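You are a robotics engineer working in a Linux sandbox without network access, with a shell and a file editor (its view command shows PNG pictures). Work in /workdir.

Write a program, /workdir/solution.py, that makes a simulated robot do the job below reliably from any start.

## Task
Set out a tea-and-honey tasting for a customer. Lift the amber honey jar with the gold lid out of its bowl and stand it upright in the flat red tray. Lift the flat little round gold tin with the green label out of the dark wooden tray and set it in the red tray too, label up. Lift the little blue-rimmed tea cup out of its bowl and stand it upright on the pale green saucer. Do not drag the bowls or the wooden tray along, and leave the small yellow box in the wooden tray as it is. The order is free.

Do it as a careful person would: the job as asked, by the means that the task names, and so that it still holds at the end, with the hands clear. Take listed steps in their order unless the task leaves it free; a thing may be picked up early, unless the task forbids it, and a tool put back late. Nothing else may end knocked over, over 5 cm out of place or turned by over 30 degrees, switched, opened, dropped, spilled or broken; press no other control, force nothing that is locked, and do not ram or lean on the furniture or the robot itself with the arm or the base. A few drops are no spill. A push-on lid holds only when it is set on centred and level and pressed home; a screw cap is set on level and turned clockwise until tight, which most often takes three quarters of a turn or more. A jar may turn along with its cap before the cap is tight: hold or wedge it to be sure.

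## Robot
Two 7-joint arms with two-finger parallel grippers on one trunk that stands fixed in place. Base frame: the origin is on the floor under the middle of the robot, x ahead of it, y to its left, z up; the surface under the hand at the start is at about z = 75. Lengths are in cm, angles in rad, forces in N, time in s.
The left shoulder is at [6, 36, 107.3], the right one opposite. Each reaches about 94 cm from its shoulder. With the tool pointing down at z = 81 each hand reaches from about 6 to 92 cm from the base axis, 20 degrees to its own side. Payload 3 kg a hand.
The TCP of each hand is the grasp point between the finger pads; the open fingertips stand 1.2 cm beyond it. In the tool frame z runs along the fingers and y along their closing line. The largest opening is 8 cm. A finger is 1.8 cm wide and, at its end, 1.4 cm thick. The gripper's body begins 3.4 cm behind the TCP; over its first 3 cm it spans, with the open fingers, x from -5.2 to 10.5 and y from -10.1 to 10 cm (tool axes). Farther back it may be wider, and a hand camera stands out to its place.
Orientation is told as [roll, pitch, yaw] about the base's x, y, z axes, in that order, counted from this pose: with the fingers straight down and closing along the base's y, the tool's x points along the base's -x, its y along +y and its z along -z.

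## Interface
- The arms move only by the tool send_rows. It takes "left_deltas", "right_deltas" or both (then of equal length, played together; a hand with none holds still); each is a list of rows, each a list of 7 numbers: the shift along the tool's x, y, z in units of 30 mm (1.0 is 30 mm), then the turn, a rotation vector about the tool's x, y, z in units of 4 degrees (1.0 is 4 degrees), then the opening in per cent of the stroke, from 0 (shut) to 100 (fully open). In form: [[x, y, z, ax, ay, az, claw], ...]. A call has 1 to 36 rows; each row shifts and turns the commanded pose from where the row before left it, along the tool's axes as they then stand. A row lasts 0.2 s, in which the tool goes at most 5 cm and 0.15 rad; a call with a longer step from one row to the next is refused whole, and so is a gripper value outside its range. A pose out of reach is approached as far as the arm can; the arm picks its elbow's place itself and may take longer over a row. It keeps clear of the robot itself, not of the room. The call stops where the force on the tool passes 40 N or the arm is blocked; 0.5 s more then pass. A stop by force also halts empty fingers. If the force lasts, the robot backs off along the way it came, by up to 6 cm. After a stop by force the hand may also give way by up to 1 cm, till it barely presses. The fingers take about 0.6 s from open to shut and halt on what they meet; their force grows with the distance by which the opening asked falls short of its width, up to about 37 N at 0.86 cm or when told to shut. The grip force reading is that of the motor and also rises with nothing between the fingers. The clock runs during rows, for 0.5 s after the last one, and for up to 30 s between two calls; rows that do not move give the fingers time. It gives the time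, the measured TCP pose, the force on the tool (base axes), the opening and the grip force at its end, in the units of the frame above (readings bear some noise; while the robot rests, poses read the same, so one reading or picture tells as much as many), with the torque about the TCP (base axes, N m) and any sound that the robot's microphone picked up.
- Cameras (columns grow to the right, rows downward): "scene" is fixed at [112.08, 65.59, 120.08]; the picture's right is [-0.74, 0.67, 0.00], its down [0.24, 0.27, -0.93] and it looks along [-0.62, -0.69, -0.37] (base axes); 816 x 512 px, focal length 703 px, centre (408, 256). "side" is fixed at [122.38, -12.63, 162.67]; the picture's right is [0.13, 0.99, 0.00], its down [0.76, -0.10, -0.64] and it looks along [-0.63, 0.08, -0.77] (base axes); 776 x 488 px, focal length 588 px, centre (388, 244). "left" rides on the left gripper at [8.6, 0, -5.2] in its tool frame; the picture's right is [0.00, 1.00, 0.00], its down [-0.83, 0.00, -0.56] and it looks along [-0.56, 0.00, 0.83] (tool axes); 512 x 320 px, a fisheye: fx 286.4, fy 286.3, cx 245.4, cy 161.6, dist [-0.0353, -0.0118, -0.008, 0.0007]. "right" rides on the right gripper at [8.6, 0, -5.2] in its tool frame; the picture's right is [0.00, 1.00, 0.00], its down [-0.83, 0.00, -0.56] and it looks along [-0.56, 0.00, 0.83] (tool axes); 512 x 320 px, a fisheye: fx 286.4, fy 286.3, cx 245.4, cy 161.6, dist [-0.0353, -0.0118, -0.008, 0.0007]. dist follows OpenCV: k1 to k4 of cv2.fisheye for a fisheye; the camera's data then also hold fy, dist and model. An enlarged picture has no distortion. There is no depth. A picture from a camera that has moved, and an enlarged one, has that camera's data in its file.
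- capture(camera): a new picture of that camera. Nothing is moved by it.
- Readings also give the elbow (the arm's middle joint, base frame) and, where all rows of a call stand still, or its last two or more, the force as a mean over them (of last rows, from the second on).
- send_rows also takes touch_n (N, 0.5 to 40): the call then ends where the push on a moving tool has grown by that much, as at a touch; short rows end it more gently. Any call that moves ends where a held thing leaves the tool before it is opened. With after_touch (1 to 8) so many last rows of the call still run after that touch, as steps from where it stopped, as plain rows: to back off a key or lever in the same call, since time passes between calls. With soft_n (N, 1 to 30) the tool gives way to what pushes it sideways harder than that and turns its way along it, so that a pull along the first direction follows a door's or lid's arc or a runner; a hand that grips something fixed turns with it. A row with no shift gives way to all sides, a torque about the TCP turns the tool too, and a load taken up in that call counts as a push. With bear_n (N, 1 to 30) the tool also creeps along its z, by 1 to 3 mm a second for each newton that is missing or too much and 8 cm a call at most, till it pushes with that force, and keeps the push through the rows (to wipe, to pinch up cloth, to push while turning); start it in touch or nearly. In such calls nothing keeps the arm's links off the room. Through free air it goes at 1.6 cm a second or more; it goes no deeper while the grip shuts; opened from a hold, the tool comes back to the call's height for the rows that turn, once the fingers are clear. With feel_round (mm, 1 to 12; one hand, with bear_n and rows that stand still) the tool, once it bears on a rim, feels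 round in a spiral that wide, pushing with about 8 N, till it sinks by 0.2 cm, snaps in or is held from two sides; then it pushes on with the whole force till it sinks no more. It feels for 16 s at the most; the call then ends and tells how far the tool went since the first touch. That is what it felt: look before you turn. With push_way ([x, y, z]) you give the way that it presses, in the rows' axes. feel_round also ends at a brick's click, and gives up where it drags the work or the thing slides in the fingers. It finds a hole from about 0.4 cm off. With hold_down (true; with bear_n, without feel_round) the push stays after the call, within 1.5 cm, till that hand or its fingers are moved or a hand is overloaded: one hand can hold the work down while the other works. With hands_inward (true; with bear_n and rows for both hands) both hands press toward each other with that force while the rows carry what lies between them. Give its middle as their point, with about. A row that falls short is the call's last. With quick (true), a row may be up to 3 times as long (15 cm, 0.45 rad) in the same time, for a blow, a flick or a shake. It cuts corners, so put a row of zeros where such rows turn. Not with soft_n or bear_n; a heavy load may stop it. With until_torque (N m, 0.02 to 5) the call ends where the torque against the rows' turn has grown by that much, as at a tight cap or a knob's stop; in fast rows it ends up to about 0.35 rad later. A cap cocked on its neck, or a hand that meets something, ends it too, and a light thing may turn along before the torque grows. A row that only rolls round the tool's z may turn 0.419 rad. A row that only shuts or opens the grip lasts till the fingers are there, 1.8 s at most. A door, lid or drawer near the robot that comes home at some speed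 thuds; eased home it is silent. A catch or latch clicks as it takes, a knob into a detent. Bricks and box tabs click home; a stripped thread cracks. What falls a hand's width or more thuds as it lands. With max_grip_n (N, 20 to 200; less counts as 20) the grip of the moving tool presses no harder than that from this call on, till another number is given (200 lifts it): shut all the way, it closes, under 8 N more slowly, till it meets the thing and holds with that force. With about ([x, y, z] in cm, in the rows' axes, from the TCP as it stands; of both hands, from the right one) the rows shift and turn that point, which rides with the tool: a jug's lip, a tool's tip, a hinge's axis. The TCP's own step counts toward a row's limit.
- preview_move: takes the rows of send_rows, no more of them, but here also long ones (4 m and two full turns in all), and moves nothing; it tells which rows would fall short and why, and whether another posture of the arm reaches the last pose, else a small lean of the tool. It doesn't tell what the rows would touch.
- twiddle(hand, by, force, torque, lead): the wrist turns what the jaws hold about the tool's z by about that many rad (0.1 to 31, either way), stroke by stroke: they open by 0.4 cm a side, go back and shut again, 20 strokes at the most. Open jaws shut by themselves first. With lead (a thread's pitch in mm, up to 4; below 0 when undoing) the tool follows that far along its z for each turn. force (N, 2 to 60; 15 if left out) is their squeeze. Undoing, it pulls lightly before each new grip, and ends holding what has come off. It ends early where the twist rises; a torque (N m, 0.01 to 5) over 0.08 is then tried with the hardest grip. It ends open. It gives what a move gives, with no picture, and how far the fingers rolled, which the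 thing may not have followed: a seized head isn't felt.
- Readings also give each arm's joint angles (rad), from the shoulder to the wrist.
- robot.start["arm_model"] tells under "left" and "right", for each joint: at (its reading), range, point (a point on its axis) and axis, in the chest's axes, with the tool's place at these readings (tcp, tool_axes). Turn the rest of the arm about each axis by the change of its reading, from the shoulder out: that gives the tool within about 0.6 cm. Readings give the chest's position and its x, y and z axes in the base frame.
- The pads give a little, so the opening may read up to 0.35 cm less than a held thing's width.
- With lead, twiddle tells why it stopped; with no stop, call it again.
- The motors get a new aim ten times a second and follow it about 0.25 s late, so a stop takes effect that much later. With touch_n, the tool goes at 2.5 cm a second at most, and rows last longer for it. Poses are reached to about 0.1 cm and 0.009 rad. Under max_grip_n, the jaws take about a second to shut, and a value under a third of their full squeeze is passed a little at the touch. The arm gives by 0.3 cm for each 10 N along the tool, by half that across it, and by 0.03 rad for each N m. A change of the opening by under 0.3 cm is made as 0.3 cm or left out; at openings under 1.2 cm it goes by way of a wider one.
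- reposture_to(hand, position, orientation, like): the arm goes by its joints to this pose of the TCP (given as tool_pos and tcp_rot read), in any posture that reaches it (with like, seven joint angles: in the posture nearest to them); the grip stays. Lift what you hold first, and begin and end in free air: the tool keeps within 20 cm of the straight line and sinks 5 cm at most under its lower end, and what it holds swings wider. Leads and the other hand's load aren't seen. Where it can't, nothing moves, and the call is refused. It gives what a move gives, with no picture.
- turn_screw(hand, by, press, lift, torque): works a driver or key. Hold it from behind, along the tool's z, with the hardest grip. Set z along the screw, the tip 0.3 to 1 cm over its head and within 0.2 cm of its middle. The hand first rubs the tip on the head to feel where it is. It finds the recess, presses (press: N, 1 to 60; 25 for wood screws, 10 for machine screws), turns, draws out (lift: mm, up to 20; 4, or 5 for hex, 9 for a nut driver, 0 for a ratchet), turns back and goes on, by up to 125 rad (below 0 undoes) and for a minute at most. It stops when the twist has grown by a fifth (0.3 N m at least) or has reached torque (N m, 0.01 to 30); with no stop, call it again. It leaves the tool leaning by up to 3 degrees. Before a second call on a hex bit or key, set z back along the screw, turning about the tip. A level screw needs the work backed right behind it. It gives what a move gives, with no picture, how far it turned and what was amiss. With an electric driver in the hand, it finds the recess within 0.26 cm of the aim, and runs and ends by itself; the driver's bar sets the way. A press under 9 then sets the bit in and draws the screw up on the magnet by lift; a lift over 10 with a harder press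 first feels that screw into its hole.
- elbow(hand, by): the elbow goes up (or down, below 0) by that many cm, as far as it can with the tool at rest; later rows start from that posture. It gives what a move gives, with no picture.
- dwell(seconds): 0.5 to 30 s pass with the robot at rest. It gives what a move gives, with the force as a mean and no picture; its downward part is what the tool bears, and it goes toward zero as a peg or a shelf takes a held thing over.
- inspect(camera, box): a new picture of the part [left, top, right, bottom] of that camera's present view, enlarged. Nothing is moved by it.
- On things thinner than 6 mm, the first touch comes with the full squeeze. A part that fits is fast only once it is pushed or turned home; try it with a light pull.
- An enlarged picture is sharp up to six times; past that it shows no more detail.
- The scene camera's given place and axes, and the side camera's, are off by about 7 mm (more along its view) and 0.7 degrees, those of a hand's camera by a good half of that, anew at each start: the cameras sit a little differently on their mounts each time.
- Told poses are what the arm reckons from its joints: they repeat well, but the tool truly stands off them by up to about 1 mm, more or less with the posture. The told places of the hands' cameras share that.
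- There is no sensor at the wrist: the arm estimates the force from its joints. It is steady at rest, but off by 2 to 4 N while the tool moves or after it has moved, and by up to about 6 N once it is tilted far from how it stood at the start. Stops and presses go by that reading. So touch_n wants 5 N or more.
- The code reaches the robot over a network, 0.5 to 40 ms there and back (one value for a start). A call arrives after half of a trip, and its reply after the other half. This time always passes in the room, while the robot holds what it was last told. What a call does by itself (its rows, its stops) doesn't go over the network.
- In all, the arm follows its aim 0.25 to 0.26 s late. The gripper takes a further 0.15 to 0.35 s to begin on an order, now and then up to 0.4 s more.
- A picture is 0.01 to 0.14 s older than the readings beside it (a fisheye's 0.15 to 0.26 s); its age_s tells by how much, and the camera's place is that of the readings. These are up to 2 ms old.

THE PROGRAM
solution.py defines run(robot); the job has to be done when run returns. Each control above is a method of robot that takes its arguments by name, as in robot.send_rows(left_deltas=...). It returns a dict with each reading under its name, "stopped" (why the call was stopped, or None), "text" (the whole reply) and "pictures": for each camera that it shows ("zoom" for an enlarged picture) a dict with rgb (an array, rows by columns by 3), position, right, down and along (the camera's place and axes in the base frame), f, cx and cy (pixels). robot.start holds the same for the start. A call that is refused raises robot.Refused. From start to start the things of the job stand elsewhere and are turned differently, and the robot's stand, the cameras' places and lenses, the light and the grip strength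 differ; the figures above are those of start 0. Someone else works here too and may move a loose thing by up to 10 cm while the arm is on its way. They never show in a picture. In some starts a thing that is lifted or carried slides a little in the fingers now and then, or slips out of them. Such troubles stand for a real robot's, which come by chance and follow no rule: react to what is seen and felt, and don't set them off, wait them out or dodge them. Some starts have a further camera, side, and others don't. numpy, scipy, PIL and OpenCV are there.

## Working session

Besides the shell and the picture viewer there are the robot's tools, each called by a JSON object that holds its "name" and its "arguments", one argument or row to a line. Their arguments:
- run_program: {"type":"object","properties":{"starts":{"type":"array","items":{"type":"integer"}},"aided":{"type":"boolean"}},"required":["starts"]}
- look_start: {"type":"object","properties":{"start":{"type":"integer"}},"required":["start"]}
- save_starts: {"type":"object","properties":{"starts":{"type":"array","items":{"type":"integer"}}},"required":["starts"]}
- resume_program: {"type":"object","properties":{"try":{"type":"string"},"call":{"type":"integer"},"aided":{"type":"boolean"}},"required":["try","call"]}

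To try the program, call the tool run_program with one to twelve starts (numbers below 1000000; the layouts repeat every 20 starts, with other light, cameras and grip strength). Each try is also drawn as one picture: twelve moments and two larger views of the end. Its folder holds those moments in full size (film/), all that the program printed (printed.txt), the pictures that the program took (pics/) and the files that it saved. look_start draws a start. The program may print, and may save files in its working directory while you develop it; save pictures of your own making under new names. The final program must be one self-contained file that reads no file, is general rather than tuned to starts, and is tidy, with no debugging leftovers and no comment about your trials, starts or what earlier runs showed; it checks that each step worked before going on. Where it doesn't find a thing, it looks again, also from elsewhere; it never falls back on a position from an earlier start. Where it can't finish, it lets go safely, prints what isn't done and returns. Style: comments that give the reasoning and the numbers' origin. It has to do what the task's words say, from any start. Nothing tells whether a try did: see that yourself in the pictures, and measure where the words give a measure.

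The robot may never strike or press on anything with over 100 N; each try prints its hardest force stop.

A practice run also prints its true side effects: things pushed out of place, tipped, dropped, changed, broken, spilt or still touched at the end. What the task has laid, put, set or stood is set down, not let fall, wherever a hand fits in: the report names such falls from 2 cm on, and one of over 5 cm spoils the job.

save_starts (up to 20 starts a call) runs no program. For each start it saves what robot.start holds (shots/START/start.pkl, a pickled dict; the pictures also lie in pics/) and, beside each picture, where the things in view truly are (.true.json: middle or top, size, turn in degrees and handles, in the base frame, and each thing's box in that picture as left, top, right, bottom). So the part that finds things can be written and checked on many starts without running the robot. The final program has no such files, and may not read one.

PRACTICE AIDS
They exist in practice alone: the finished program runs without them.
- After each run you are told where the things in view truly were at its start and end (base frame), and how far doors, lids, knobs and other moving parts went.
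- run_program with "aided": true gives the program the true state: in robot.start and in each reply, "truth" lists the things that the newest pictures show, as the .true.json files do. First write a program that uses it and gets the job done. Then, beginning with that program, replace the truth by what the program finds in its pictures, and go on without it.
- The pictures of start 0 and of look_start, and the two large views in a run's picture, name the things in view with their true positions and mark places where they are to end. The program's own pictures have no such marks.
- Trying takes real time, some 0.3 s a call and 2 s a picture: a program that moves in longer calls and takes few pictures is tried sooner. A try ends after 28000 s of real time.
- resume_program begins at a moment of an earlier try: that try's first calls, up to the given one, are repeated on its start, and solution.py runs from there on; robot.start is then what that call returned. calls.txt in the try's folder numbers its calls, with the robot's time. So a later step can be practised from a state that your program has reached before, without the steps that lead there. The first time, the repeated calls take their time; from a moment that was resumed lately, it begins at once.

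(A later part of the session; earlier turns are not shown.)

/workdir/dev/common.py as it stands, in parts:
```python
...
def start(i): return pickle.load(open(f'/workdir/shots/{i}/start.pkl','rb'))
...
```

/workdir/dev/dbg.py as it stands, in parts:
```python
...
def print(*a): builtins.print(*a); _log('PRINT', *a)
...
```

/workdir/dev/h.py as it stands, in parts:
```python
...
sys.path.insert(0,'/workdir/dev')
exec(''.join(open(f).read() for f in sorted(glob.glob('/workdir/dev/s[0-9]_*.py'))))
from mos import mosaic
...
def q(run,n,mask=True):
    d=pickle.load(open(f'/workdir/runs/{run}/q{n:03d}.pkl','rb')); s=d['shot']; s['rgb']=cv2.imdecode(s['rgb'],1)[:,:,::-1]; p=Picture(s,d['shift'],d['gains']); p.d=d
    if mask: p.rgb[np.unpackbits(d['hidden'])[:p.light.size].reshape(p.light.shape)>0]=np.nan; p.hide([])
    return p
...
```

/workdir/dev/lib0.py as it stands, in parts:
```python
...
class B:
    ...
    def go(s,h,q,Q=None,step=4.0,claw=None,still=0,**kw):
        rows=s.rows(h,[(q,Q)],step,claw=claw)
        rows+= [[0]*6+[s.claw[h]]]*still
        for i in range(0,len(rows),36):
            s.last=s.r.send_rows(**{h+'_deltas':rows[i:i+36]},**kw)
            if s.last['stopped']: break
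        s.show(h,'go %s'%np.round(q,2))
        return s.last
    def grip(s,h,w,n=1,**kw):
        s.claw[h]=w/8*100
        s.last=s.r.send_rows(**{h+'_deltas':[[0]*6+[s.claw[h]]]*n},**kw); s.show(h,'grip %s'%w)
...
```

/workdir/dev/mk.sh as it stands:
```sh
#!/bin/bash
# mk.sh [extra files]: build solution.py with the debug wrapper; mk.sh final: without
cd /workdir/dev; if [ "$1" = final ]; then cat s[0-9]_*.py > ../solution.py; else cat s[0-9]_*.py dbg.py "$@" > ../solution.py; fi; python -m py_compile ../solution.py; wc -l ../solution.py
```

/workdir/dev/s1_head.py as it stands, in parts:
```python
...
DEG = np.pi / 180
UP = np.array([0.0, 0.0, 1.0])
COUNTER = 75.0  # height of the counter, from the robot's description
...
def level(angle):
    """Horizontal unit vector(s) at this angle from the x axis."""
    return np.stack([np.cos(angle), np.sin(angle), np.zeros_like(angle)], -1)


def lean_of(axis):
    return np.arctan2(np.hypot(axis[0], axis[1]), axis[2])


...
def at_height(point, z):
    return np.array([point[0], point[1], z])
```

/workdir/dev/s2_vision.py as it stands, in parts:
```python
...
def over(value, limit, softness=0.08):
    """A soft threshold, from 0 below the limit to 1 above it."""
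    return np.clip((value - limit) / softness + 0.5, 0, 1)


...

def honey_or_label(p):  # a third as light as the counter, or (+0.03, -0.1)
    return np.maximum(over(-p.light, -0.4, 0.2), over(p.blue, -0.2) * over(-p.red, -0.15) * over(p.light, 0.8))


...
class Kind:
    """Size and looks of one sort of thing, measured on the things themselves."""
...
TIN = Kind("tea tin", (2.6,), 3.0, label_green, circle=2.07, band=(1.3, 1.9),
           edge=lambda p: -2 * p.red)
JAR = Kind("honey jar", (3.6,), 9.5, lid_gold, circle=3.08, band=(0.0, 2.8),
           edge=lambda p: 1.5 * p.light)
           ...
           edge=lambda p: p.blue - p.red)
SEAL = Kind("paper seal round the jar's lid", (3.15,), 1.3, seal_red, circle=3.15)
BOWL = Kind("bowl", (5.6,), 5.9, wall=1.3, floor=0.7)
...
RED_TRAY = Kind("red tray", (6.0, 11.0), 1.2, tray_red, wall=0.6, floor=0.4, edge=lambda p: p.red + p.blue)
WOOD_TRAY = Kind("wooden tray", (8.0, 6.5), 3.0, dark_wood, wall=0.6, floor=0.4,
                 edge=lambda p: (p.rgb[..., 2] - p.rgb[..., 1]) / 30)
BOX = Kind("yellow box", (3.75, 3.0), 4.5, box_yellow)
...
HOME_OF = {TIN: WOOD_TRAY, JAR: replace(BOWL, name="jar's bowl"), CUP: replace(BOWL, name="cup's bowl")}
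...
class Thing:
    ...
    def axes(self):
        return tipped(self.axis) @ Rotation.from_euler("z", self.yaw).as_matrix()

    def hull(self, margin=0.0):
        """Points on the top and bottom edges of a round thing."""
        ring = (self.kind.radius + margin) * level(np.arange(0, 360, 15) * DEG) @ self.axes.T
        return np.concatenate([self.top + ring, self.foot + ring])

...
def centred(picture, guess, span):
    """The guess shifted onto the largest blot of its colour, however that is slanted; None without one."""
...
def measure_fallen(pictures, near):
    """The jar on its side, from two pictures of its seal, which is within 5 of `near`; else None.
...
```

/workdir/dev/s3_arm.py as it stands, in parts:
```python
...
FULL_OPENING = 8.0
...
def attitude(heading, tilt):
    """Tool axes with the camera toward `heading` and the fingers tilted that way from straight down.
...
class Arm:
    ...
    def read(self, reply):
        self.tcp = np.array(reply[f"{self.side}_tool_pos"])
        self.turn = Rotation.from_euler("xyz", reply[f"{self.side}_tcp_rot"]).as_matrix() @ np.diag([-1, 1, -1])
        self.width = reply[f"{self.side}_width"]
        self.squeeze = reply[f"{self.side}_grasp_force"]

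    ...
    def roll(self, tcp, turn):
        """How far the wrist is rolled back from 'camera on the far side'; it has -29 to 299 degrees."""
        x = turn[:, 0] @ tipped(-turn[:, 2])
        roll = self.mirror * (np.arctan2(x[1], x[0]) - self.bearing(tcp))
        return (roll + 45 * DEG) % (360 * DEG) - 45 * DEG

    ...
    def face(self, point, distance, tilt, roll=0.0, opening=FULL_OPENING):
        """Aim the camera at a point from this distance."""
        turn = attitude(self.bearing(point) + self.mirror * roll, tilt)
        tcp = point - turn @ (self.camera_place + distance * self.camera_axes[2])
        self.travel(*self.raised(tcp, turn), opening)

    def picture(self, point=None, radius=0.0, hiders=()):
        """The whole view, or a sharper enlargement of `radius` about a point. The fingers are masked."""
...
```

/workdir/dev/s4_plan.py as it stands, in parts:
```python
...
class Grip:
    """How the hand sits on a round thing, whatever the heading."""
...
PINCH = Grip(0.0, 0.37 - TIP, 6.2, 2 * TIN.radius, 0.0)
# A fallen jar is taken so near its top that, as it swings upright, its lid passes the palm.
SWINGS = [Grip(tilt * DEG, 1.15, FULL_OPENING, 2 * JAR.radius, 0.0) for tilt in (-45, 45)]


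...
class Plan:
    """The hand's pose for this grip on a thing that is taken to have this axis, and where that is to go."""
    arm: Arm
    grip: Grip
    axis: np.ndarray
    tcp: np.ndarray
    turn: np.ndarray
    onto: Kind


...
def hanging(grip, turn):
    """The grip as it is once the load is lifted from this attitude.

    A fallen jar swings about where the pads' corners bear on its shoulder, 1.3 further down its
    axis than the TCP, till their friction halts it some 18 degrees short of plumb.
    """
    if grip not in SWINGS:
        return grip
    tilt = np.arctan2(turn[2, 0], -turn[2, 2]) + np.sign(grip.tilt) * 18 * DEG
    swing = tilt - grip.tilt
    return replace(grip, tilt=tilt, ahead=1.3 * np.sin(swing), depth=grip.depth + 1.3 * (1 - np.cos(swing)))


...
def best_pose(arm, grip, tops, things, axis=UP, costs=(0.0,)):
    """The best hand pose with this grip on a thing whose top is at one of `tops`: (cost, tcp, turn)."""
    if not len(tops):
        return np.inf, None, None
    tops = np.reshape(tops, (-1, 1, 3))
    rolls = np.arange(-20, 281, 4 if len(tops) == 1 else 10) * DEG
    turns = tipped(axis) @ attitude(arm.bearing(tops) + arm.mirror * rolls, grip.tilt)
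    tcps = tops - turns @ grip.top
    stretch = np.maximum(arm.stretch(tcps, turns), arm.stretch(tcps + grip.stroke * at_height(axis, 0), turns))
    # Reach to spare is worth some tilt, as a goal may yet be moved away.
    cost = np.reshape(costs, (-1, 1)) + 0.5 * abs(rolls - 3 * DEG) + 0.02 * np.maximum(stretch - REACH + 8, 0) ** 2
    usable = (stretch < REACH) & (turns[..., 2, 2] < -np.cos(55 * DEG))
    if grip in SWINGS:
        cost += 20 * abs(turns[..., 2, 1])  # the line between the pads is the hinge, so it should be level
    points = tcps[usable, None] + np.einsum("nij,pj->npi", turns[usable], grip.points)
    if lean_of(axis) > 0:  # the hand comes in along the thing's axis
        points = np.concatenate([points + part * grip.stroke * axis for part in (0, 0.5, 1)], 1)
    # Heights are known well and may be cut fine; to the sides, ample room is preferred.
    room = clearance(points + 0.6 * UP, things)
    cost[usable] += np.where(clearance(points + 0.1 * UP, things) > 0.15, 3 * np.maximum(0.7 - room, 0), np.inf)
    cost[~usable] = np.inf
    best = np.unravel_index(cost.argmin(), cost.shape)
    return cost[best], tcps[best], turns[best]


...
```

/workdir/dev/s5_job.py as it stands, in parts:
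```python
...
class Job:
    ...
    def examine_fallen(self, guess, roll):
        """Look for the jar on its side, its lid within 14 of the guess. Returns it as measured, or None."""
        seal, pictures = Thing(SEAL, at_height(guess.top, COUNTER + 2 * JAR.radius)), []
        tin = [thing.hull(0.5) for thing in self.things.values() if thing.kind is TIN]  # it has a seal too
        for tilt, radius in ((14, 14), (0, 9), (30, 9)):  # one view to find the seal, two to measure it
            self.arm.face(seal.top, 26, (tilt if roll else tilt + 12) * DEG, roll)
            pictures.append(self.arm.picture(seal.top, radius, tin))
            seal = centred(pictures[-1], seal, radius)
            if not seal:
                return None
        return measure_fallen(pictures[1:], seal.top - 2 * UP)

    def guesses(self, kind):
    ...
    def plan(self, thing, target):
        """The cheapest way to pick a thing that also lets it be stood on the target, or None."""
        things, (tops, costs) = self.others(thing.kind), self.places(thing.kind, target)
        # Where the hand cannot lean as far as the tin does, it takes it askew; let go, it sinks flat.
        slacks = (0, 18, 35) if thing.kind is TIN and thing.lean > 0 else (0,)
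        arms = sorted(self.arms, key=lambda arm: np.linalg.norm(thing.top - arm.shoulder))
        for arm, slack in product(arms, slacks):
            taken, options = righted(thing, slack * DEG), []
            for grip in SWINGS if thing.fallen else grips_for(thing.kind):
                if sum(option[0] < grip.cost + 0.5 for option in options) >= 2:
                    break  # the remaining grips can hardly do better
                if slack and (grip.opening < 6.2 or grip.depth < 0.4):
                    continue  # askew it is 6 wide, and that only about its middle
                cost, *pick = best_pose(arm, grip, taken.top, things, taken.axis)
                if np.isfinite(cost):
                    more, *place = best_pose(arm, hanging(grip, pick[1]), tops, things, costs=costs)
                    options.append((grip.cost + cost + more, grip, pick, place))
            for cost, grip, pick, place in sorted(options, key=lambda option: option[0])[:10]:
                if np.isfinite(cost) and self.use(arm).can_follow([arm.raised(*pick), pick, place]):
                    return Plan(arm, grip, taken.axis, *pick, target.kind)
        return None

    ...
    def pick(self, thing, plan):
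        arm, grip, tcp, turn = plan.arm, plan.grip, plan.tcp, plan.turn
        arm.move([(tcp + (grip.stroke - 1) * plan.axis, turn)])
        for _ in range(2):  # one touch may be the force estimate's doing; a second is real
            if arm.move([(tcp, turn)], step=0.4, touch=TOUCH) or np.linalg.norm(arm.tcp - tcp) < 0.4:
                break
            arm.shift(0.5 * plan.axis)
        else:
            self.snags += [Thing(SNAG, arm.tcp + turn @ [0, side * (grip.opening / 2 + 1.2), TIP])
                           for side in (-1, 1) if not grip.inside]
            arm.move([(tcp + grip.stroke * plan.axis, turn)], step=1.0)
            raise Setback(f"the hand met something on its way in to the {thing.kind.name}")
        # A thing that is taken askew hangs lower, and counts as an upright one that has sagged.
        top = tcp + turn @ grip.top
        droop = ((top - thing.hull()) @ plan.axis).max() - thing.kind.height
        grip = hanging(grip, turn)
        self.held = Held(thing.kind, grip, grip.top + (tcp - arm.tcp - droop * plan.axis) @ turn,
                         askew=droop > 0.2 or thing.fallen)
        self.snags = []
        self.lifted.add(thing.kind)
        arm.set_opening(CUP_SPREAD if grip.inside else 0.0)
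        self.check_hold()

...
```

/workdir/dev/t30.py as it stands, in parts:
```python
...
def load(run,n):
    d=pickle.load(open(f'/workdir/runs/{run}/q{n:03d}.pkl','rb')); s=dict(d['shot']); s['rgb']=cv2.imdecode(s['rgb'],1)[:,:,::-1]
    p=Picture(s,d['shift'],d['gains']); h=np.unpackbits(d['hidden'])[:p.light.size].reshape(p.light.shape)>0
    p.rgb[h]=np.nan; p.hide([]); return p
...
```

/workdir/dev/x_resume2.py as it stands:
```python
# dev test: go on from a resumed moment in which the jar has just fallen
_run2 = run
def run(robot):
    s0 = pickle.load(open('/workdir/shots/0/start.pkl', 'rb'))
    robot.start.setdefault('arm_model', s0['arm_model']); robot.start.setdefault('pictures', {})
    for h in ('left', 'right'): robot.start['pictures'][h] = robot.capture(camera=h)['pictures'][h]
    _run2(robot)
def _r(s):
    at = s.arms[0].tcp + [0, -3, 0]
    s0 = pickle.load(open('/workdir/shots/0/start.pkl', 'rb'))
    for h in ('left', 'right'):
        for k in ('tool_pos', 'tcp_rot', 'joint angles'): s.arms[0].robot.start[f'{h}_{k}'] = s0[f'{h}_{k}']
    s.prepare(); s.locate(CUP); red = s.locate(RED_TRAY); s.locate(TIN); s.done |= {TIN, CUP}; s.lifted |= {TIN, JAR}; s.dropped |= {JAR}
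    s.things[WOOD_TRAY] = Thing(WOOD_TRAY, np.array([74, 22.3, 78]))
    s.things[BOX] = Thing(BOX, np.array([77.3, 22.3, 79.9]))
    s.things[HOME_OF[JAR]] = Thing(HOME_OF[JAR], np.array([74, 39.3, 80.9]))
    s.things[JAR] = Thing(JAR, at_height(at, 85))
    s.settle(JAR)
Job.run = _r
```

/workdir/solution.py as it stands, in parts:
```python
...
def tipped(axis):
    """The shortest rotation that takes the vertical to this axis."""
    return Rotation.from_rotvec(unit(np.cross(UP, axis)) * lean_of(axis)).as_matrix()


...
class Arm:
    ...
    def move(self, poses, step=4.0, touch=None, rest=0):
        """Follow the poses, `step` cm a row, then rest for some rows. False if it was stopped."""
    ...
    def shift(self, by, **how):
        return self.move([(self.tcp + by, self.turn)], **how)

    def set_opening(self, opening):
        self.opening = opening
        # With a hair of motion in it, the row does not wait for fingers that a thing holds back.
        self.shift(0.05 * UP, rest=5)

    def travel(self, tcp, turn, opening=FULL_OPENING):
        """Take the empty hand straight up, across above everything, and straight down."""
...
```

View /workdir/dev/v1.png

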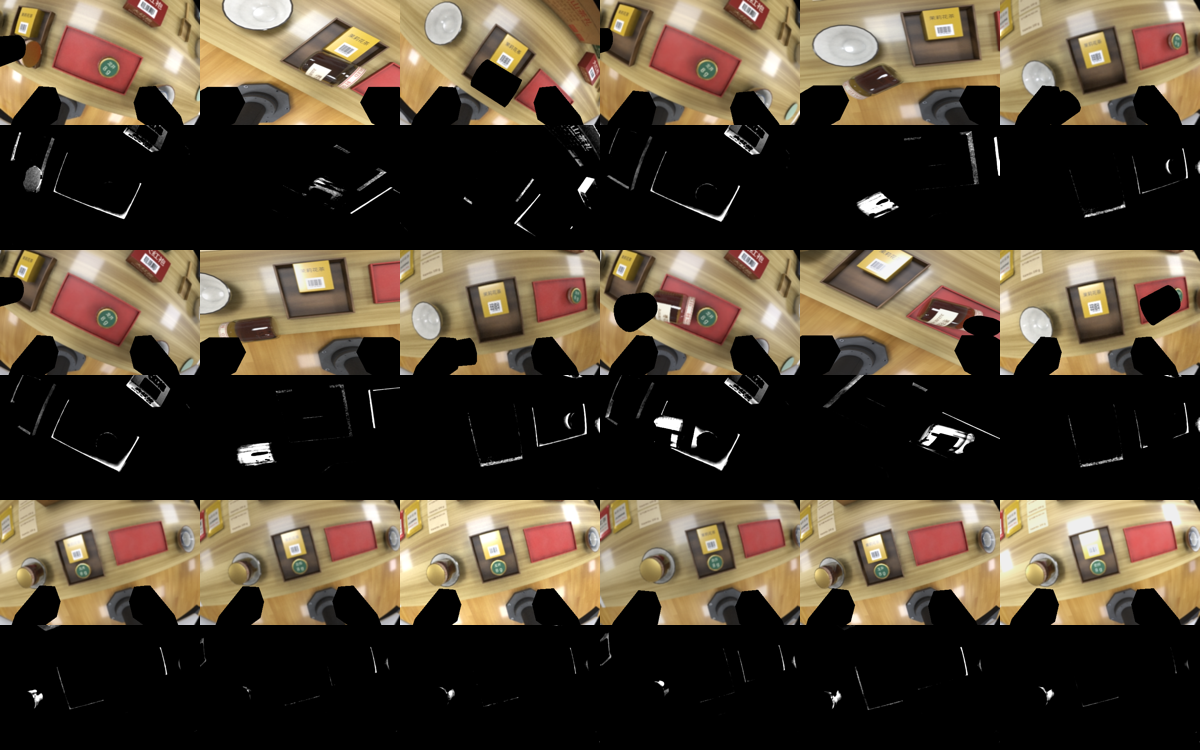

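```bash
cd /workdir/dev; cat ed.py; python - <<'EOF'
import glob
def sub(a,b):
    hits=[f for f in glob.glob('s[0-9]_*.py') if a in open(f).read()]
    assert len(hits)==1 and open(hits[0]).read().count(a)==1,(a,hits)
    s=open(hits[0]).read(); open(hits[0],'w').write(s.replace(a,b))
sub('''def honey_or_label(p):  # a third as light as the counter, or (+0.03, -0.1)
''','''def honey_brown(p):  # (+0.3 to +0.5, -0.15), and a third as light as the counter
    return over(-p.light, -0.42, 0.12) * over(p.red, 0.24, 0.12)


def honey_or_label(p):  # that dark, or (+0.03, -0.1)
''')
sub('''SEAL = Kind("paper''','''HONEY = Kind("honey in the jar", (3.3,), 6.0, honey_brown, circle=3.3)
SEAL = Kind("paper''')
sub('''# A fallen jar is taken so near its top that, as it swings upright, its lid passes the palm.
SWINGS = [Grip(tilt * DEG, 1.15, FULL_OPENING, 2 * JAR.radius, 0.0) for tilt in (-45, 45)]
''','''

def hinged(tilt, side):
    """A grip in which one corner of each pad bears on the jar's shoulder, 2.45 under its top.

    Lifted by those two points, a fallen jar swings upright, and its lid just passes the palm.
    """
    corner = attitude(0.0, tilt) @ [-0.92 * side, 0, 0.9]
    return Grip(tilt, 2.45 + corner[2], FULL_OPENING, 2 * JAR.radius, 0.0, corner[0])


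SWINGS = [hinged(side * tilt * DEG, side) for tilt in (90, 75, 60, 45) for side in (-1, 1)]
''')
sub('''    """The hand's pose for this grip on a thing that is taken to have this axis, and where that is to go."""''',
    '''    """A grip, the axis along which the hand comes in, its pose on the thing, and where that is to go."""''')
sub('''    A fallen jar swings about where the pads' corners bear on its shoulder, 1.3 further down its
    axis than the TCP, till their friction halts it some 18 degrees short of plumb.
    """
    if grip not in SWINGS:
        return grip
    tilt = np.arctan2(turn[2, 0], -turn[2, 2]) + np.sign(grip.tilt) * 18 * DEG
    swing = tilt - grip.tilt
    return replace(grip, tilt=tilt, ahead=1.3 * np.sin(swing), depth=grip.depth + 1.3 * (1 - np.cos(swing)))
''','''    A fallen jar swings till the pads' friction halts it, some 18 degrees short of plumb.
    """
    if grip not in SWINGS:
        return grip
    side = np.sign(grip.tilt)
    return hinged(np.arctan2(turn[2, 0], -turn[2, 2]) + side * 18 * DEG, side)
''')
sub('''    stretch = np.maximum(arm.stretch(tcps, turns), arm.stretch(tcps + grip.stroke * at_height(axis, 0), turns))
''','''    way_out = grip.stroke * (UP if grip in SWINGS else axis)
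    stretch = np.maximum(arm.stretch(tcps, turns), arm.stretch(tcps + at_height(way_out, 0), turns))
''')
sub('''    if grip in SWINGS:
        cost += 20 * abs(turns[..., 2, 1])  # the line between the pads is the hinge, so it should be level
''','''    if grip in SWINGS:  # the hinge has to be level, and an upright hand keeps clear of what the jar has shoved
        cost += 20 * abs(turns[..., 2, 1]) + 2 * abs(turns[..., 2, 0])
''')
sub('''    if lean_of(axis) > 0:  # the hand comes in along the thing's axis
        points = np.concatenate([points + part * grip.stroke * axis for part in (0, 0.5, 1)], 1)
''','''    if lean_of(way_out) > 0:
        points = np.concatenate([points + part * way_out for part in (0, 0.5, 1)], 1)
''')
sub('''return Plan(arm, grip, taken.axis, *pick, target.kind)''','''return Plan(arm, grip, UP if thing.fallen else taken.axis, *pick, target.kind)''')
sub('''        droop = ((top - thing.hull()) @ plan.axis).max() - thing.kind.height
''','''        droop = max(((top - thing.hull()) @ plan.axis).max() - thing.kind.height, 0)
''')
sub('''        """Look for the jar on its side, its lid within 14 of the guess. Returns it as measured, or None."""
        seal, pictures = Thing(SEAL, at_height(guess.top, COUNTER + 2 * JAR.radius)), []
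''','''        """Look for the jar on its side within 16 of the guess. Returns it as measured, or None."""
        spot, pictures = Thing(JAR, at_height(guess.top, COUNTER + 2 * JAR.radius)), []
''')
sub('''        for tilt, radius in ((14, 14), (0, 9), (30, 9)):  # one view to find the seal, two to measure it
            self.arm.face(seal.top, 26, (tilt if roll else tilt + 12) * DEG, roll)
            pictures.append(self.arm.picture(seal.top, radius, tin))
            seal = centred(pictures[-1], seal, radius)
            if not seal:
                return None
        return measure_fallen(pictures[1:], seal.top - 2 * UP)
''','''        # One view finds the honey, the next the seal beside it, and two more measure that.
        for part, tilt, radius in ((HONEY, 14, 16), (SEAL, 14, 11), (SEAL, 0, 9), (SEAL, 30, 9)):
            self.arm.face(spot.top, 26, (tilt if roll else tilt + 12) * DEG, roll)
            pictures.append(self.arm.picture(spot.top, radius, tin))
            spot = centred(pictures[-1], replace(spot, kind=part), radius)
            if not spot:
                return None
        return measure_fallen(pictures[2:], spot.top - 2 * UP)
''')
EOF
cat > t32.py <<'EOF'
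from h import *
import re
np.set_printoptions(precision=1,suppress=True)
for run in ('034_start999019','035_start12','055_start27181','057_start27181'):
    L=open(f'/workdir/runs/{run}/log.txt').read(); jar=np.array(eval(re.search(r'T jar (\[.*?\])',L).group(1)))
    p=q(run,12); c=p.place+p.axes[2]*(82.2-p.place[2])/p.axes[2,2]
    print(run,jar,centred(p,Thing(HONEY,c),16).top)
class R: start=pickle.load(open('/workdir/shots/0/start.pkl','rb'))
Arm.can_follow=lambda s,p:True; Arm.park=lambda s:None
J=Job(R)
for t in [Thing(WOOD_TRAY,np.array([74,22.3,78])),Thing(BOX,np.array([77.3,22.3,79.9])),Thing(HOME_OF[JAR],np.array([74,39.3,80.9])),Thing(RED_TRAY,np.array([74,-.3,76.2])),Thing(TIN,np.array([74.2,-3.6,78.4]))]: J.things[t.kind]=t
for top,a,l in (([63.84,40.73,78.71],93,90),([74.12,-.02,78.92],-75,91),([63.8,31.2,78.6],-87,90),([72,9.5,79.2],105,88),([69,11,78.6],180,90),([78.5,11.8,78.6],0,90),([70,15,82],-90,62)):
    ax=level(a*DEG)*np.sin(l*DEG)+UP*np.cos(l*DEG)
    P=J.plan(Thing(JAR,np.array(top),ax),J.things[RED_TRAY])
    print(top,a,P and (P.arm.side,round(P.grip.tilt/DEG),round(P.grip.depth,2),round(P.grip.ahead,2),P.tcp,'hand tilt',round(np.arccos(-P.turn[2,2])/DEG),'roll',round(P.arm.roll(P.tcp,P.turn)/DEG)))
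EOF
python t32.py; ./mk.sh x_resume2.py
```

```text
def sub(f,*pairs):
    s=open(f).read()
    for a,b in zip(pairs[::2],pairs[1::2]):
        assert s.count(a)==1,(f,a,s.count(a)); s=s.replace(a,b)
    open(f,'w').write(s)
def cut(f,a,b,new):
    s=open(f).read(); i=s.index(a); j=s.index(b,i) if b else len(s); open(f,'w').write(s[:i]+new+s[j:])
034_start999019 [65.3  9.6 80. ] [66.3 11.2 82.2]
035_start12 [63.  32.  78.6] [64.4 30.9 82.2]
055_start27181 [64.1 35.9 78.6] [65.2 34.1 82.2]
057_start27181 [72.8  4.8 78.9] [73.3  6.9 82.2]
[63.84, 40.73, 78.71] 93 ('left', 90, np.float64(1.53), np.float64(0.9), array([63.4, 39.2, 79.5]), 'hand tilt', 32, 'roll', 90)
[74.12, -0.02, 78.92] -75 ('right', 90, np.float64(1.53), np.float64(0.9), array([73.7,  1.4, 79.8]), 'hand tilt', 2, 'roll', 104)
[63.8, 31.2, 78.6] -87 ('left', -75, np.float64(1.33), np.float64(-0.63), array([63.7, 32.5, 79.2]), 'hand tilt', 15, 'roll', 96)
[72, 9.5, 79.2] 105 ('left', 90, np.float64(1.53), np.float64(0.9), array([72.4,  8. , 80. ]), 'hand tilt', 2, 'roll', 128)
[69, 11, 78.6] 180 ('left', -90, np.float64(1.53), np.float64(-0.9), array([70.5, 11. , 79.5]), 'hand tilt', 2, 'roll', 21)
[78.5, 11.8, 78.6] 0 ('left', 90, np.float64(1.53), np.float64(0.9), array([77. , 11.8, 79.5]), 'hand tilt', 2, 'roll', 19)
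[70, 15, 82] -90 ('left', -45, np.float64(1.16), np.float64(0.01), array([70. , 16. , 81.4]), 'hand tilt', 17, 'roll', 107)
1452 ../solution.py
```

{"name": "resume_program", "arguments": {
  "try": "043_start27181",
  "call": 82,
  "aided": true
}}

```text
start 27181: the program ran to its end; ended at 321 s after 149 calls; force stops 0; side effects: none; picture: runs/058_start27181/film.png
truly, at the start (base frame, cm): honey jar middle [74.0, 39.3, 81.6], turned -90.0 degrees; void card tray bed top [74.0, 0.0, 75.4], turned -90.0 degrees; sample tea tin middle [70.0, 22.3, 76.9], turned -90.0 degrees; tea cup middle [71.0, -20.7, 77.8], turned -90.0 degrees; saucer middle [70.6, -54.7, 75.6], turned -80.0 degrees; tea sample box middle [77.3, 22.3, 77.6], turned -90.0 degrees; tea bowl middle [71.0, -20.7, 77.9], turned -90.0 degrees; void card tray middle [74.0, 0.0, 75.6], turned -90.0 degrees
truly, at the end (base frame, cm): honey jar middle [74.4, 5.2, 80.1], turned 163.0 degrees; void card tray bed top [74.3, -0.1, 75.4], turned -90.0 degrees; sample tea tin middle [74.4, -4.8, 76.9], turned -115.0 degrees; tea cup middle [71.0, -20.7, 77.8], turned -90.0 degrees; saucer middle [70.6, -54.7, 75.6], turned -80.0 degrees; tea sample box middle [77.3, 22.3, 77.6], turned -90.0 degrees; open gift box front flap middle [96.2, 17.0, 91.2], turned to 100.0 degrees (shut 0.0, open 170.0); void card tray middle [74.3, -0.1, 75.6], turned -90.0 degrees; tea carton middle [93.0, -6.0, 77.5], turned -97.0 degrees; tin tray middle [74.0, 22.3, 76.5], turned -90.0 degrees; tea bowl middle [71.0, -20.7, 77.9], turned -90.0 degrees; open gift box middle [103.0, 17.0, 81.5], turned -90.0 degrees; open gift box rear flap middle [109.8, 17.0, 91.2], turned to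 100.0 degrees (shut 0.0, open 170.0); tea carton middle [105.0, -6.0, 77.5], turned -94.0 degrees; bamboo tea scoop middle [100.0, -23.0, 76.0], turned -90.0 degrees
truly, parts that move: open gift box front flap turns from 0 (shut) to 170 (open) degrees: 100 at the start, 100 to 100 on the way, 100 at the end; open gift box rear flap turns from 0 (shut) to 170 (open) degrees: 100 at the start, 100 to 100 on the way, 100 at the end; air conditioner remote minus key slides from 0 (shut) to 2 (open) mm: -0 at the start, -0 to -0 on the way, -0 at the end; tea scale tare key slides from 0 (shut) to 2 (open) mm: -0 at the start, -0 to -0 on the way, -0 at the end; air conditioner remote plus key slides from 0 (shut) to 2 (open) mm: -0 at the start, -0 to -0 on the way, -0 at the end
```

{"name": "resume_program", "arguments": {
  "try": "046_start27181",
  "call": 82,
  "aided": true
}}

```text
start 27181: the program ran to its end; ended at 357 s after 173 calls; force stops 0; side effects: bowl black tipped; bowl black was pushed out of place; picture: runs/059_start27181/film.png
truly, at the start (base frame, cm): honey jar middle [74.0, 39.3, 81.6], turned -90.0 degrees; void card tray bed top [74.0, 0.0, 75.4], turned -90.0 degrees; sample tea tin middle [70.0, 22.3, 76.9], turned -90.0 degrees; tea cup middle [71.0, -20.7, 77.8], turned -90.0 degrees; saucer middle [70.6, -54.7, 75.6], turned -80.0 degrees; tea sample box middle [77.3, 22.3, 77.6], turned -90.0 degrees; tea bowl middle [71.0, -20.7, 77.9], turned -90.0 degrees; void card tray middle [74.0, 0.0, 75.6], turned -90.0 degrees
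truly, at the end (base frame, cm): honey jar middle [73.7, 4.5, 80.1], turned 33.0 degrees; void card tray bed top [73.8, -0.7, 75.4], turned -87.0 degrees; sample tea tin middle [74.2, -3.6, 76.9], turned -109.0 degrees; tea cup middle [71.0, -20.7, 77.8], turned -90.0 degrees; saucer middle [70.6, -54.7, 75.6], turned -80.0 degrees; tea sample box middle [77.4, 22.1, 77.6], turned -89.0 degrees; open gift box front flap middle [96.2, 17.0, 91.2], turned to 100.0 degrees (shut 0.0, open 170.0); void card tray middle [73.8, -0.7, 75.6], turned -87.0 degrees; tea carton middle [93.0, -6.0, 77.5], turned -97.0 degrees; tin tray middle [74.1, 22.0, 76.5], turned -89.0 degrees; tea bowl middle [71.0, -20.7, 77.9], turned -90.0 degrees; open gift box middle [103.0, 17.0, 81.5], turned -90.0 degrees; open gift box rear flap middle [109.8, 17.0, 91.2], turned to 100.0 degrees (shut 0.0, open 170.0); tea carton middle [105.0, -6.0, 77.5], turned -94.0 degrees; tea bowl middle [72.1, 39.5, 78.7], turned -77.0 degrees; bamboo tea scoop middle [100.0, -23.0, 76.0], turned -90.0 degrees
truly, parts that move: open gift box front flap turns from 0 (shut) to 170 (open) degrees: 100 at the start, 100 to 100 on the way, 100 at the end; open gift box rear flap turns from 0 (shut) to 170 (open) degrees: 100 at the start, 100 to 100 on the way, 100 at the end; air conditioner remote minus key slides from 0 (shut) to 2 (open) mm: -0 at the start, -0 to -0 on the way, -0 at the end; tea scale tare key slides from 0 (shut) to 2 (open) mm: -0 at the start, -0 to -0 on the way, -0 at the end; air conditioner remote plus key slides from 0 (shut) to 2 (open) mm: -0 at the start, -0 to -0 on the way, -0 at the end
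Looking again, as the red tray is out of sight.
```

```bash
cd /workdir; for r in 058 059; do echo == $r; sed -n '/^plan/,$p' runs/${r}_start27181/log.txt | grep -v "^    pic\|share\|camera_error" | sed 's/ q6 [-0-9.]*//; s/ yaw [-0-9.]*//g; s/([0-9.]*s)//; s/stopped in row.*/STOP/' | awk '/^release/{n++} n<1' | cut -c1-150 | head -52; done
```

```text
== 058
plan  <honey jar [63.8  40.69 78.58] lean 91@94> -> [left G(90 d1.53 o8.0 a0.9) [63.41 39.14 79.35] R(h94 t33) ax0 red tray] 
    l t 194.5 n 18 [63.34, 39.04, 96.0] F [0.9, -1.4, 0.5] w 7.99 g 0.0  
    l t 196.4 n 7 [63.37, 39.27, 84.07] F [0.2, -0.9, 1.4] w 7.99 g 0.1  
approach  <honey jar [63.8  40.69 78.58] lean 91@94> -> <honey jar [63.8  40.69 78.58] lean 91@94> 
    l t 197.2 n 1 [63.39, 39.13, 83.14] F [-1.6, 0.5, 3.6] w 7.99 g 0.1  
    l t 198.4 n 10 [63.46, 39.01, 82.63] F [-0.3, -0.9, 1.0] w 7.99 g 0.0 touch STOP
    l t 199.1 n 1 [63.4, 39.06, 83.15] F [0.1, 0.2, -0.3] w 7.99 g 0.1  
    l t 201.6 n 10 [63.48, 39.1, 79.4] F [-0.1, -1.2, 3.6] w 7.99 g 0.1 touch 
      T jar [64.3, 35.8, 78.5] tilt 91 z [73.6, 83.4]
    l t 203.8 n 6 [63.49, 39.11, 79.45] F [-0.3, -1.2, 3.0] w 6.86 g 21.8  
carry  [74.72  5.09 83.58] R(h-24 t17)
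    l t 205.2 n 4 [63.41, 39.25, 85.38] F [-0.1, 0.1, -2.2] w 6.82 g 20.5  
      T jar [64.5, 36.0, 83.8] tilt 77 z [78.0, 89.6]
sag pic18 <honey jar [62.56 39.05 86.54] lean 37@154> -> None 
    l t 208.4 n 13 [60.73, 29.09, 85.03] F [-0.7, 0.7, -2.3] w 6.8 g 21.0  
      T jar [59.3, 27.0, 82.1] tilt 57 z [75.5, 88.7]
sag pic19 <honey jar [60.35 28.67 86.36] lean 0@115> -> None 
    l t 210.9 n 9 [64.26, 19.09, 87.97] F [-1.2, 1.4, -3.9] w 6.8 g 21.0  
      T jar [61.9, 18.2, 85.0] tilt 55 z [78.4, 91.6]
sag pic20 <honey jar [63.71 18.93 89.3 ] lean 0@87> -> -0.05 
    l t 213.1 n 8 [68.04, 10.84, 88.02] F [-1.6, 0.4, -1.2] w 6.8 g 20.9  
      T jar [65.6, 11.1, 85.0] tilt 55 z [78.4, 91.6]
sag pic21 <honey jar [67.48 10.94 89.35] lean 0@61> -> 0.05 
    l t 215.3 n 8 [74.74, 5.02, 86.14] F [0.5, 0.8, -2.3] w 6.8 g 20.1  
      T jar [72.6, 6.2, 83.1] tilt 55 z [76.5, 89.7]
sag pic22 <honey jar [74.26  5.33 87.47] lean 0@-129> -> None 
find_patch pic22 red tray -> [0.46876407 <red tray [74.05 -0.03 76.2 ] lean 0@0>] 
lower  <red tray [74.17  0.09 76.2 ] lean 0@0>
    l t 220.3 n 24 [74.75, 5.0, 83.73] F [-0.8, 1.6, -0.1] w 6.8 g 20.6 touch STOP
      T jar [72.6, 6.2, 80.7] tilt 55 z [74.1, 87.3]
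sag pic23 <honey jar [74.28  5.3  85.07] lean 0@-47> -> None 
find_patch pic23 red tray -> [0.43290678 <red tray [74.05 -0.03 76.2 ] lean 0@0>] 
== 059
plan  <honey jar [74.11  0.08 78.58] lean 90@-75> -> [left G(-90 d1.53 o8.0 a-0.9) [73.73  1.56 79.49] R(h105 t1) ax0 red tray] 
    l t 195.2 n 21 [73.64, 1.5, 96.07] F [0.5, -1.3, 1.0] w 7.99 g 0.1  
    l t 197.1 n 7 [73.75, 1.58, 84.24] F [-0.6, -0.2, 2.4] w 7.99 g 0.0  
approach  <honey jar [74.11  0.08 78.58] lean 90@-75> -> <honey jar [74.11  0.08 78.58] lean 90@-75> 
    l t 198.0 n 1 [73.75, 1.58, 83.23] F [-0.5, -0.4, 1.7] w 7.99 g 0.1  
    l t 200.5 n 10 [73.72, 1.57, 79.49] F [-0.3, -0.7, 2.4] w 7.99 g 0.0 touch 
    l t 202.7 n 6 [73.73, 1.56, 79.63] F [0.3, -1.3, 3.5] w 6.96 g 22.2  
carry  [73.5   4.02 83.59] R(h75 t18)
    l t 204.8 n 7 [73.74, 1.55, 88.68] F [0.5, -0.2, -1.7] w 6.94 g 21.8  
      T jar [72.8, 4.6, 86.8] tilt 63 z [80.1, 93.5]
sag pic18 <honey jar [73.73  1.69 90.11] lean 19@-72> -> -1.15 
    l t 207.6 n 11 [73.5, 4.0, 86.22] F [0.5, 0.7, -1.5] w 6.94 g 21.7  
      T jar [74.0, 6.2, 83.3] tilt 42 z [76.4, 90.2]
sag pic19 <honey jar [73.65  4.58 87.53] lean 0@97> -> -1.10 
find_patch pic19 red tray -> [0.051840875 <red tray [73.62 -0.81 76.2 ] lean 0@0>] 
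carry  [71.75 -2.78 86.22] R(h75 t18) 76.20
    l t 208.8 n 2 [73.52, 4.05, 88.28] F [-0.8, -1.4, -2.0] w 6.94 g 22.4  
      T jar [74.0, 6.3, 85.4] tilt 42 z [78.4, 92.3]
sag pic20 <honey jar [73.67  4.63 89.59] lean 0@103> -> -1.10 
    l t 211.0 n 8 [71.67, -2.77, 88.32] F [-0.1, 2.2, -2.5] w 6.94 g 21.9  
      T jar [72.2, -0.5, 85.4] tilt 42 z [78.5, 92.4]
sag pic21 <honey jar [71.83 -2.2  89.63] lean 0@-19> -> -1.05 
find_patch pic21 red tray -> [0.12241676 <red tray [73.86 -0.81 76.2 ] lean 0@0>] 
PRINT Looking again, as the red tray is out of sight.
let_go 
carry  [73.4  39.23 83.89] R(h7 t18)
    l t 211.9 n 1 [71.67, -2.79, 88.29] F [-0.1, 2.2, -2.5] w 6.94 g 22.1  
sag pic22 <honey jar [71.83 -2.22 89.6 ] lean 0@-19> -> -1.05 
    l t 214.2 n 8 [68.04, 4.88, 86.19] F [0.4, 0.2, -1.9] w 6.94 g 21.5  
      T jar [69.0, 7.0, 83.3] tilt 42 z [76.3, 90.2]
sag pic23 <honey jar [68.32  5.41 87.5 ] lean 0@111> -> -1.05 
    l t 216.4 n 8 [66.79, 13.95, 87.95] F [0.6, -1.0, -2.7] w 6.94 g 21.7  
      T jar [68.3, 15.7, 85.1] tilt 42 z [78.1, 92.0]
sag pic24 <honey jar [67.19 14.38 89.27] lean 0@-162> -> -1.05 
    l t 218.6 n 8 [67.12, 22.95, 87.95] F [-0.6, -0.1, -1.6] w 6.94 g 22.3  
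      T jar [68.9, 24.4, 85.1] tilt 42 z [78.1, 92.0]
sag pic25 <honey jar [67.61 23.28 89.27] lean 0@-105> -> -1.10 
    l t 220.8 n 8 [69.14, 31.88, 90.9] F [-0.5, -0.9, -2.4] w 6.94 g 21.8  
      T jar [71.2, 32.8, 88.0] tilt 42 z [81.0, 94.9]
sag pic26 <honey jar [69.69 32.09 92.21] lean 0@22> -> -1.05 
    l t 223.0 n 8 [73.45, 39.24, 90.88] F [0.0, -0.8, -4.1] w 6.94 g 21.5  
      T jar [75.7, 39.6, 88.0] tilt 42 z [81.1, 94.9]
sag pic27 <honey jar [74.03 39.31 92.2 ] lean 0@153> -> -1.10 
lower  <jar's bowl [74.  39.3 80.9] lean 0@0>
    l t 230.8 n 36 [73.46, 39.17, 85.95] F [-0.2, 0.2, -0.7] w 6.94 g 22.0 touch 
      T jar [75.7, 39.6, 83.1] tilt 42 z [76.1, 90.0]
      T bowlL [74.9, 39.3, 78.5] tilt 17 z [73.9, 83.1]
    l t 232.7 n 19 [73.36, 39.18, 85.63] F [0.4, -0.5, 1.3] w 6.94 g 21.5 touch STOP
      T jar [75.6, 39.6, 82.7] tilt 42 z [75.8, 89.7]
sag pic28 <honey jar [73.94 39.25 86.95] lean 0@151> -> -1.05 
    l t 234.2 n 18 [73.4, 39.2, 85.64] F [0.8, -0.3, 1.1] w 6.94 g 21.7 touch STOP
sag pic29 <honey jar [73.98 39.27 86.96] lean 0@151> -> -1.05 
```

```bash
cd /workdir
cat > dev/x_swing.py <<'EOF'
import os, json, pickle
def run(robot):
    cfg = json.load(open('/workdir/dev/cases.json'))
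    n = len([d for d in os.listdir('/workdir/runs') if os.path.exists(f'/workdir/runs/{d}/film.png')])
    tilt, h, zh = cfg['cases'][(n - cfg['base']) % len(cfg['cases'])]
    s0 = pickle.load(open('/workdir/shots/0/start.pkl', 'rb'))
    robot.start.setdefault('arm_model', s0['arm_model']); robot.start.setdefault('pictures', {})
    robot.start['pictures']['left'] = robot.capture(camera='left')['pictures']['left']
    arm = Arm(robot, 'left'); side = np.sign(tilt)
    axis = level(-76 * DEG); top = np.array([72.8, 4.8, 78.9]) + 4.75 * axis
    turn = tipped(axis) @ attitude((-76 if side > 0 else 104) * DEG, tilt * DEG)
    tcp = top - h * axis - turn @ [-0.92 * side, 0, zh]
    arm.travel(tcp + 5 * UP, turn); arm.move([(tcp, turn)], step=.6); arm.set_opening(0); w = arm.width
    out = []
    for by in (5, 5):
        arm.shift(by * UP, step=1.5, rest=2)
        r = robot.capture(camera='left'); out += [(t['tilt'], arm.width) for t in r['truth'] if t['name'] == 'honey jar']
        pickle.dump(dict(shot=r['pictures']['left'], tcp=arm.tcp, turn=arm.turn, truth=r['truth']), open('held%d.pkl' % len(out), 'wb'))
    print(tilt, h, zh, w, out)
EOF
python - <<'EOF'
import json,os
n=len([d for d in os.listdir('/workdir/runs') if os.path.exists(f'/workdir/runs/{d}/film.png')])
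json.dump(dict(base=n,cases=[[-90,2.15,.75],[-90,2.45,.95],[-90,2.15,1.05],[-90,1.9,.6],[-65,2.3,.7]]),open('/workdir/dev/cases.json','w'))
EOF
cat dev/s[0-9]_*.py dev/x_swing.py > solution.py
```

```text
(no output)
```

{"name": "resume_program", "arguments": {
  "try": "046_start27181",
  "call": 82,
  "aided": true
}}

```text
start 27181: the program ran to its end; ended at 144 s after 10 calls; force stops 0; side effects: farm honey tipped; farm honey is still touched; picture: runs/060_start27181/film.png
truly, at the start (base frame, cm): honey jar middle [74.0, 39.3, 81.6], turned -90.0 degrees; void card tray bed top [74.0, 0.0, 75.4], turned -90.0 degrees; sample tea tin middle [70.0, 22.3, 76.9], turned -90.0 degrees; tea cup middle [71.0, -20.7, 77.8], turned -90.0 degrees; saucer middle [70.6, -54.7, 75.6], turned -80.0 degrees; tea sample box middle [77.3, 22.3, 77.6], turned -90.0 degrees; tea bowl middle [71.0, -20.7, 77.9], turned -90.0 degrees; void card tray middle [74.0, 0.0, 75.6], turned -90.0 degrees
truly, at the end (base frame, cm): honey jar middle [73.0, 4.3, 86.2], turned -130.0 degrees; void card tray bed top [73.8, -0.7, 75.4], turned -87.0 degrees; sample tea tin middle [74.2, -3.6, 76.9], turned -109.0 degrees; tea cup middle [71.0, -20.7, 77.8], turned -90.0 degrees; saucer middle [70.6, -54.7, 75.6], turned -80.0 degrees; tea sample box middle [77.3, 22.3, 77.6], turned -90.0 degrees; void card tray middle [73.8, -0.7, 75.6], turned -87.0 degrees; tea carton middle [93.0, -6.0, 77.5], turned -97.0 degrees; tin tray middle [74.0, 22.3, 76.5], turned -90.0 degrees; tea bowl middle [71.0, -20.7, 77.9], turned -90.0 degrees; open gift box front flap middle [96.2, 17.0, 91.2], turned to 100.0 degrees (shut 0.0, open 170.0); tea carton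 middle [105.0, -6.0, 77.5], turned -94.0 degrees; open gift box middle [103.0, 17.0, 81.5], turned -90.0 degrees; bamboo tea scoop middle [100.0, -23.0, 76.0], turned -90.0 degrees; open gift box rear flap middle [109.8, 17.0, 91.2], turned to 100.0 degrees (shut 0.0, open 170.0); tea bowl middle [74.0, 39.3, 77.9], turned -90.0 degrees
truly, parts that move: open gift box front flap turns from 0 (shut) to 170 (open) degrees: 100 at the start, 100 to 100 on the way, 100 at the end; open gift box rear flap turns from 0 (shut) to 170 (open) degrees: 100 at the start, 100 to 100 on the way, 100 at the end
-90 2.15 0.75 6.92 [(44, 6.38), (44, 6.38)]
```

{"name": "resume_program", "arguments": {
  "try": "046_start27181",
  "call": 82,
  "aided": true
}}

```text
start 27181: the program ran to its end; ended at 144 s after 10 calls; force stops 0; side effects: farm honey tipped; farm honey is still touched; picture: runs/061_start27181/film.png
truly, at the start (base frame, cm): honey jar middle [74.0, 39.3, 81.6], turned -90.0 degrees; void card tray bed top [74.0, 0.0, 75.4], turned -90.0 degrees; sample tea tin middle [70.0, 22.3, 76.9], turned -90.0 degrees; tea cup middle [71.0, -20.7, 77.8], turned -90.0 degrees; saucer middle [70.6, -54.7, 75.6], turned -80.0 degrees; tea sample box middle [77.3, 22.3, 77.6], turned -90.0 degrees; tea bowl middle [71.0, -20.7, 77.9], turned -90.0 degrees; void card tray middle [74.0, 0.0, 75.6], turned -90.0 degrees
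truly, at the end (base frame, cm): honey jar middle [72.8, 4.7, 88.9], turned -166.0 degrees; void card tray bed top [73.8, -0.7, 75.4], turned -87.0 degrees; sample tea tin middle [74.2, -3.6, 76.9], turned -109.0 degrees; tea cup middle [71.0, -20.7, 77.8], turned -90.0 degrees; saucer middle [70.6, -54.7, 75.6], turned -80.0 degrees; tea sample box middle [77.3, 22.3, 77.6], turned -90.0 degrees; void card tray middle [73.8, -0.7, 75.6], turned -87.0 degrees; tea carton middle [93.0, -6.0, 77.5], turned -97.0 degrees; tin tray middle [74.0, 22.3, 76.5], turned -90.0 degrees; tea bowl middle [71.0, -20.7, 77.9], turned -90.0 degrees; open gift box front flap middle [96.2, 17.0, 91.2], turned to 100.0 degrees (shut 0.0, open 170.0); open gift box middle [103.0, 17.0, 81.5], turned -90.0 degrees; tea carton middle [105.0, -6.0, 77.5], turned -94.0 degrees; bamboo tea scoop middle [100.0, -23.0, 76.0], turned -90.0 degrees; open gift box rear flap middle [109.8, 17.0, 91.2], turned to 100.0 degrees (shut 0.0, open 170.0); tea bowl middle [74.0, 39.3, 77.9], turned -90.0 degrees
truly, parts that move: open gift box front flap turns from 0 (shut) to 170 (open) degrees: 100 at the start, 100 to 100 on the way, 100 at the end; open gift box rear flap turns from 0 (shut) to 170 (open) degrees: 100 at the start, 100 to 100 on the way, 100 at the end
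-90 2.45 0.95 6.96 [(90, 6.96), (91, 6.96)]
```

{"name": "resume_program", "arguments": {
  "try": "046_start27181",
  "call": 82,
  "aided": true
}}

```text
start 27181: the program ran to its end; ended at 144 s after 10 calls; force stops 0; side effects: farm honey is still touched; picture: runs/062_start27181/film.png
truly, at the start (base frame, cm): honey jar middle [74.0, 39.3, 81.6], turned -90.0 degrees; void card tray bed top [74.0, 0.0, 75.4], turned -90.0 degrees; sample tea tin middle [70.0, 22.3, 76.9], turned -90.0 degrees; tea cup middle [71.0, -20.7, 77.8], turned -90.0 degrees; saucer middle [70.6, -54.7, 75.6], turned -80.0 degrees; tea sample box middle [77.3, 22.3, 77.6], turned -90.0 degrees; tea bowl middle [71.0, -20.7, 77.9], turned -90.0 degrees; void card tray middle [74.0, 0.0, 75.6], turned -90.0 degrees
truly, at the end (base frame, cm): honey jar middle [72.9, 4.6, 87.5], turned -140.0 degrees; void card tray bed top [73.8, -0.7, 75.4], turned -87.0 degrees; sample tea tin middle [74.2, -3.6, 76.9], turned -109.0 degrees; tea cup middle [71.0, -20.7, 77.8], turned -90.0 degrees; saucer middle [70.6, -54.7, 75.6], turned -80.0 degrees; tea sample box middle [77.3, 22.3, 77.6], turned -90.0 degrees; void card tray middle [73.8, -0.7, 75.6], turned -87.0 degrees; tea carton middle [93.0, -6.0, 77.5], turned -97.0 degrees; tin tray middle [74.0, 22.3, 76.5], turned -90.0 degrees; tea bowl middle [71.0, -20.7, 77.9], turned -90.0 degrees; open gift box front flap middle [96.2, 17.0, 91.2], turned to 100.0 degrees (shut 0.0, open 170.0); tea carton middle [105.0, -6.0, 77.5], turned -94.0 degrees; open gift box middle [103.0, 17.0, 81.5], turned -90.0 degrees; bamboo tea scoop middle [100.0, -23.0, 76.0], turned -90.0 degrees; open gift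 box rear flap middle [109.8, 17.0, 91.2], turned to 100.0 degrees (shut 0.0, open 170.0); tea bowl middle [74.0, 39.3, 77.9], turned -90.0 degrees
truly, parts that move: open gift box front flap turns from 0 (shut) to 170 (open) degrees: 100 at the start, 100 to 100 on the way, 100 at the end; open gift box rear flap turns from 0 (shut) to 170 (open) degrees: 100 at the start, 100 to 100 on the way, 100 at the end
-90 2.15 1.05 6.92 [(68, 6.78), (62, 6.78)]
```

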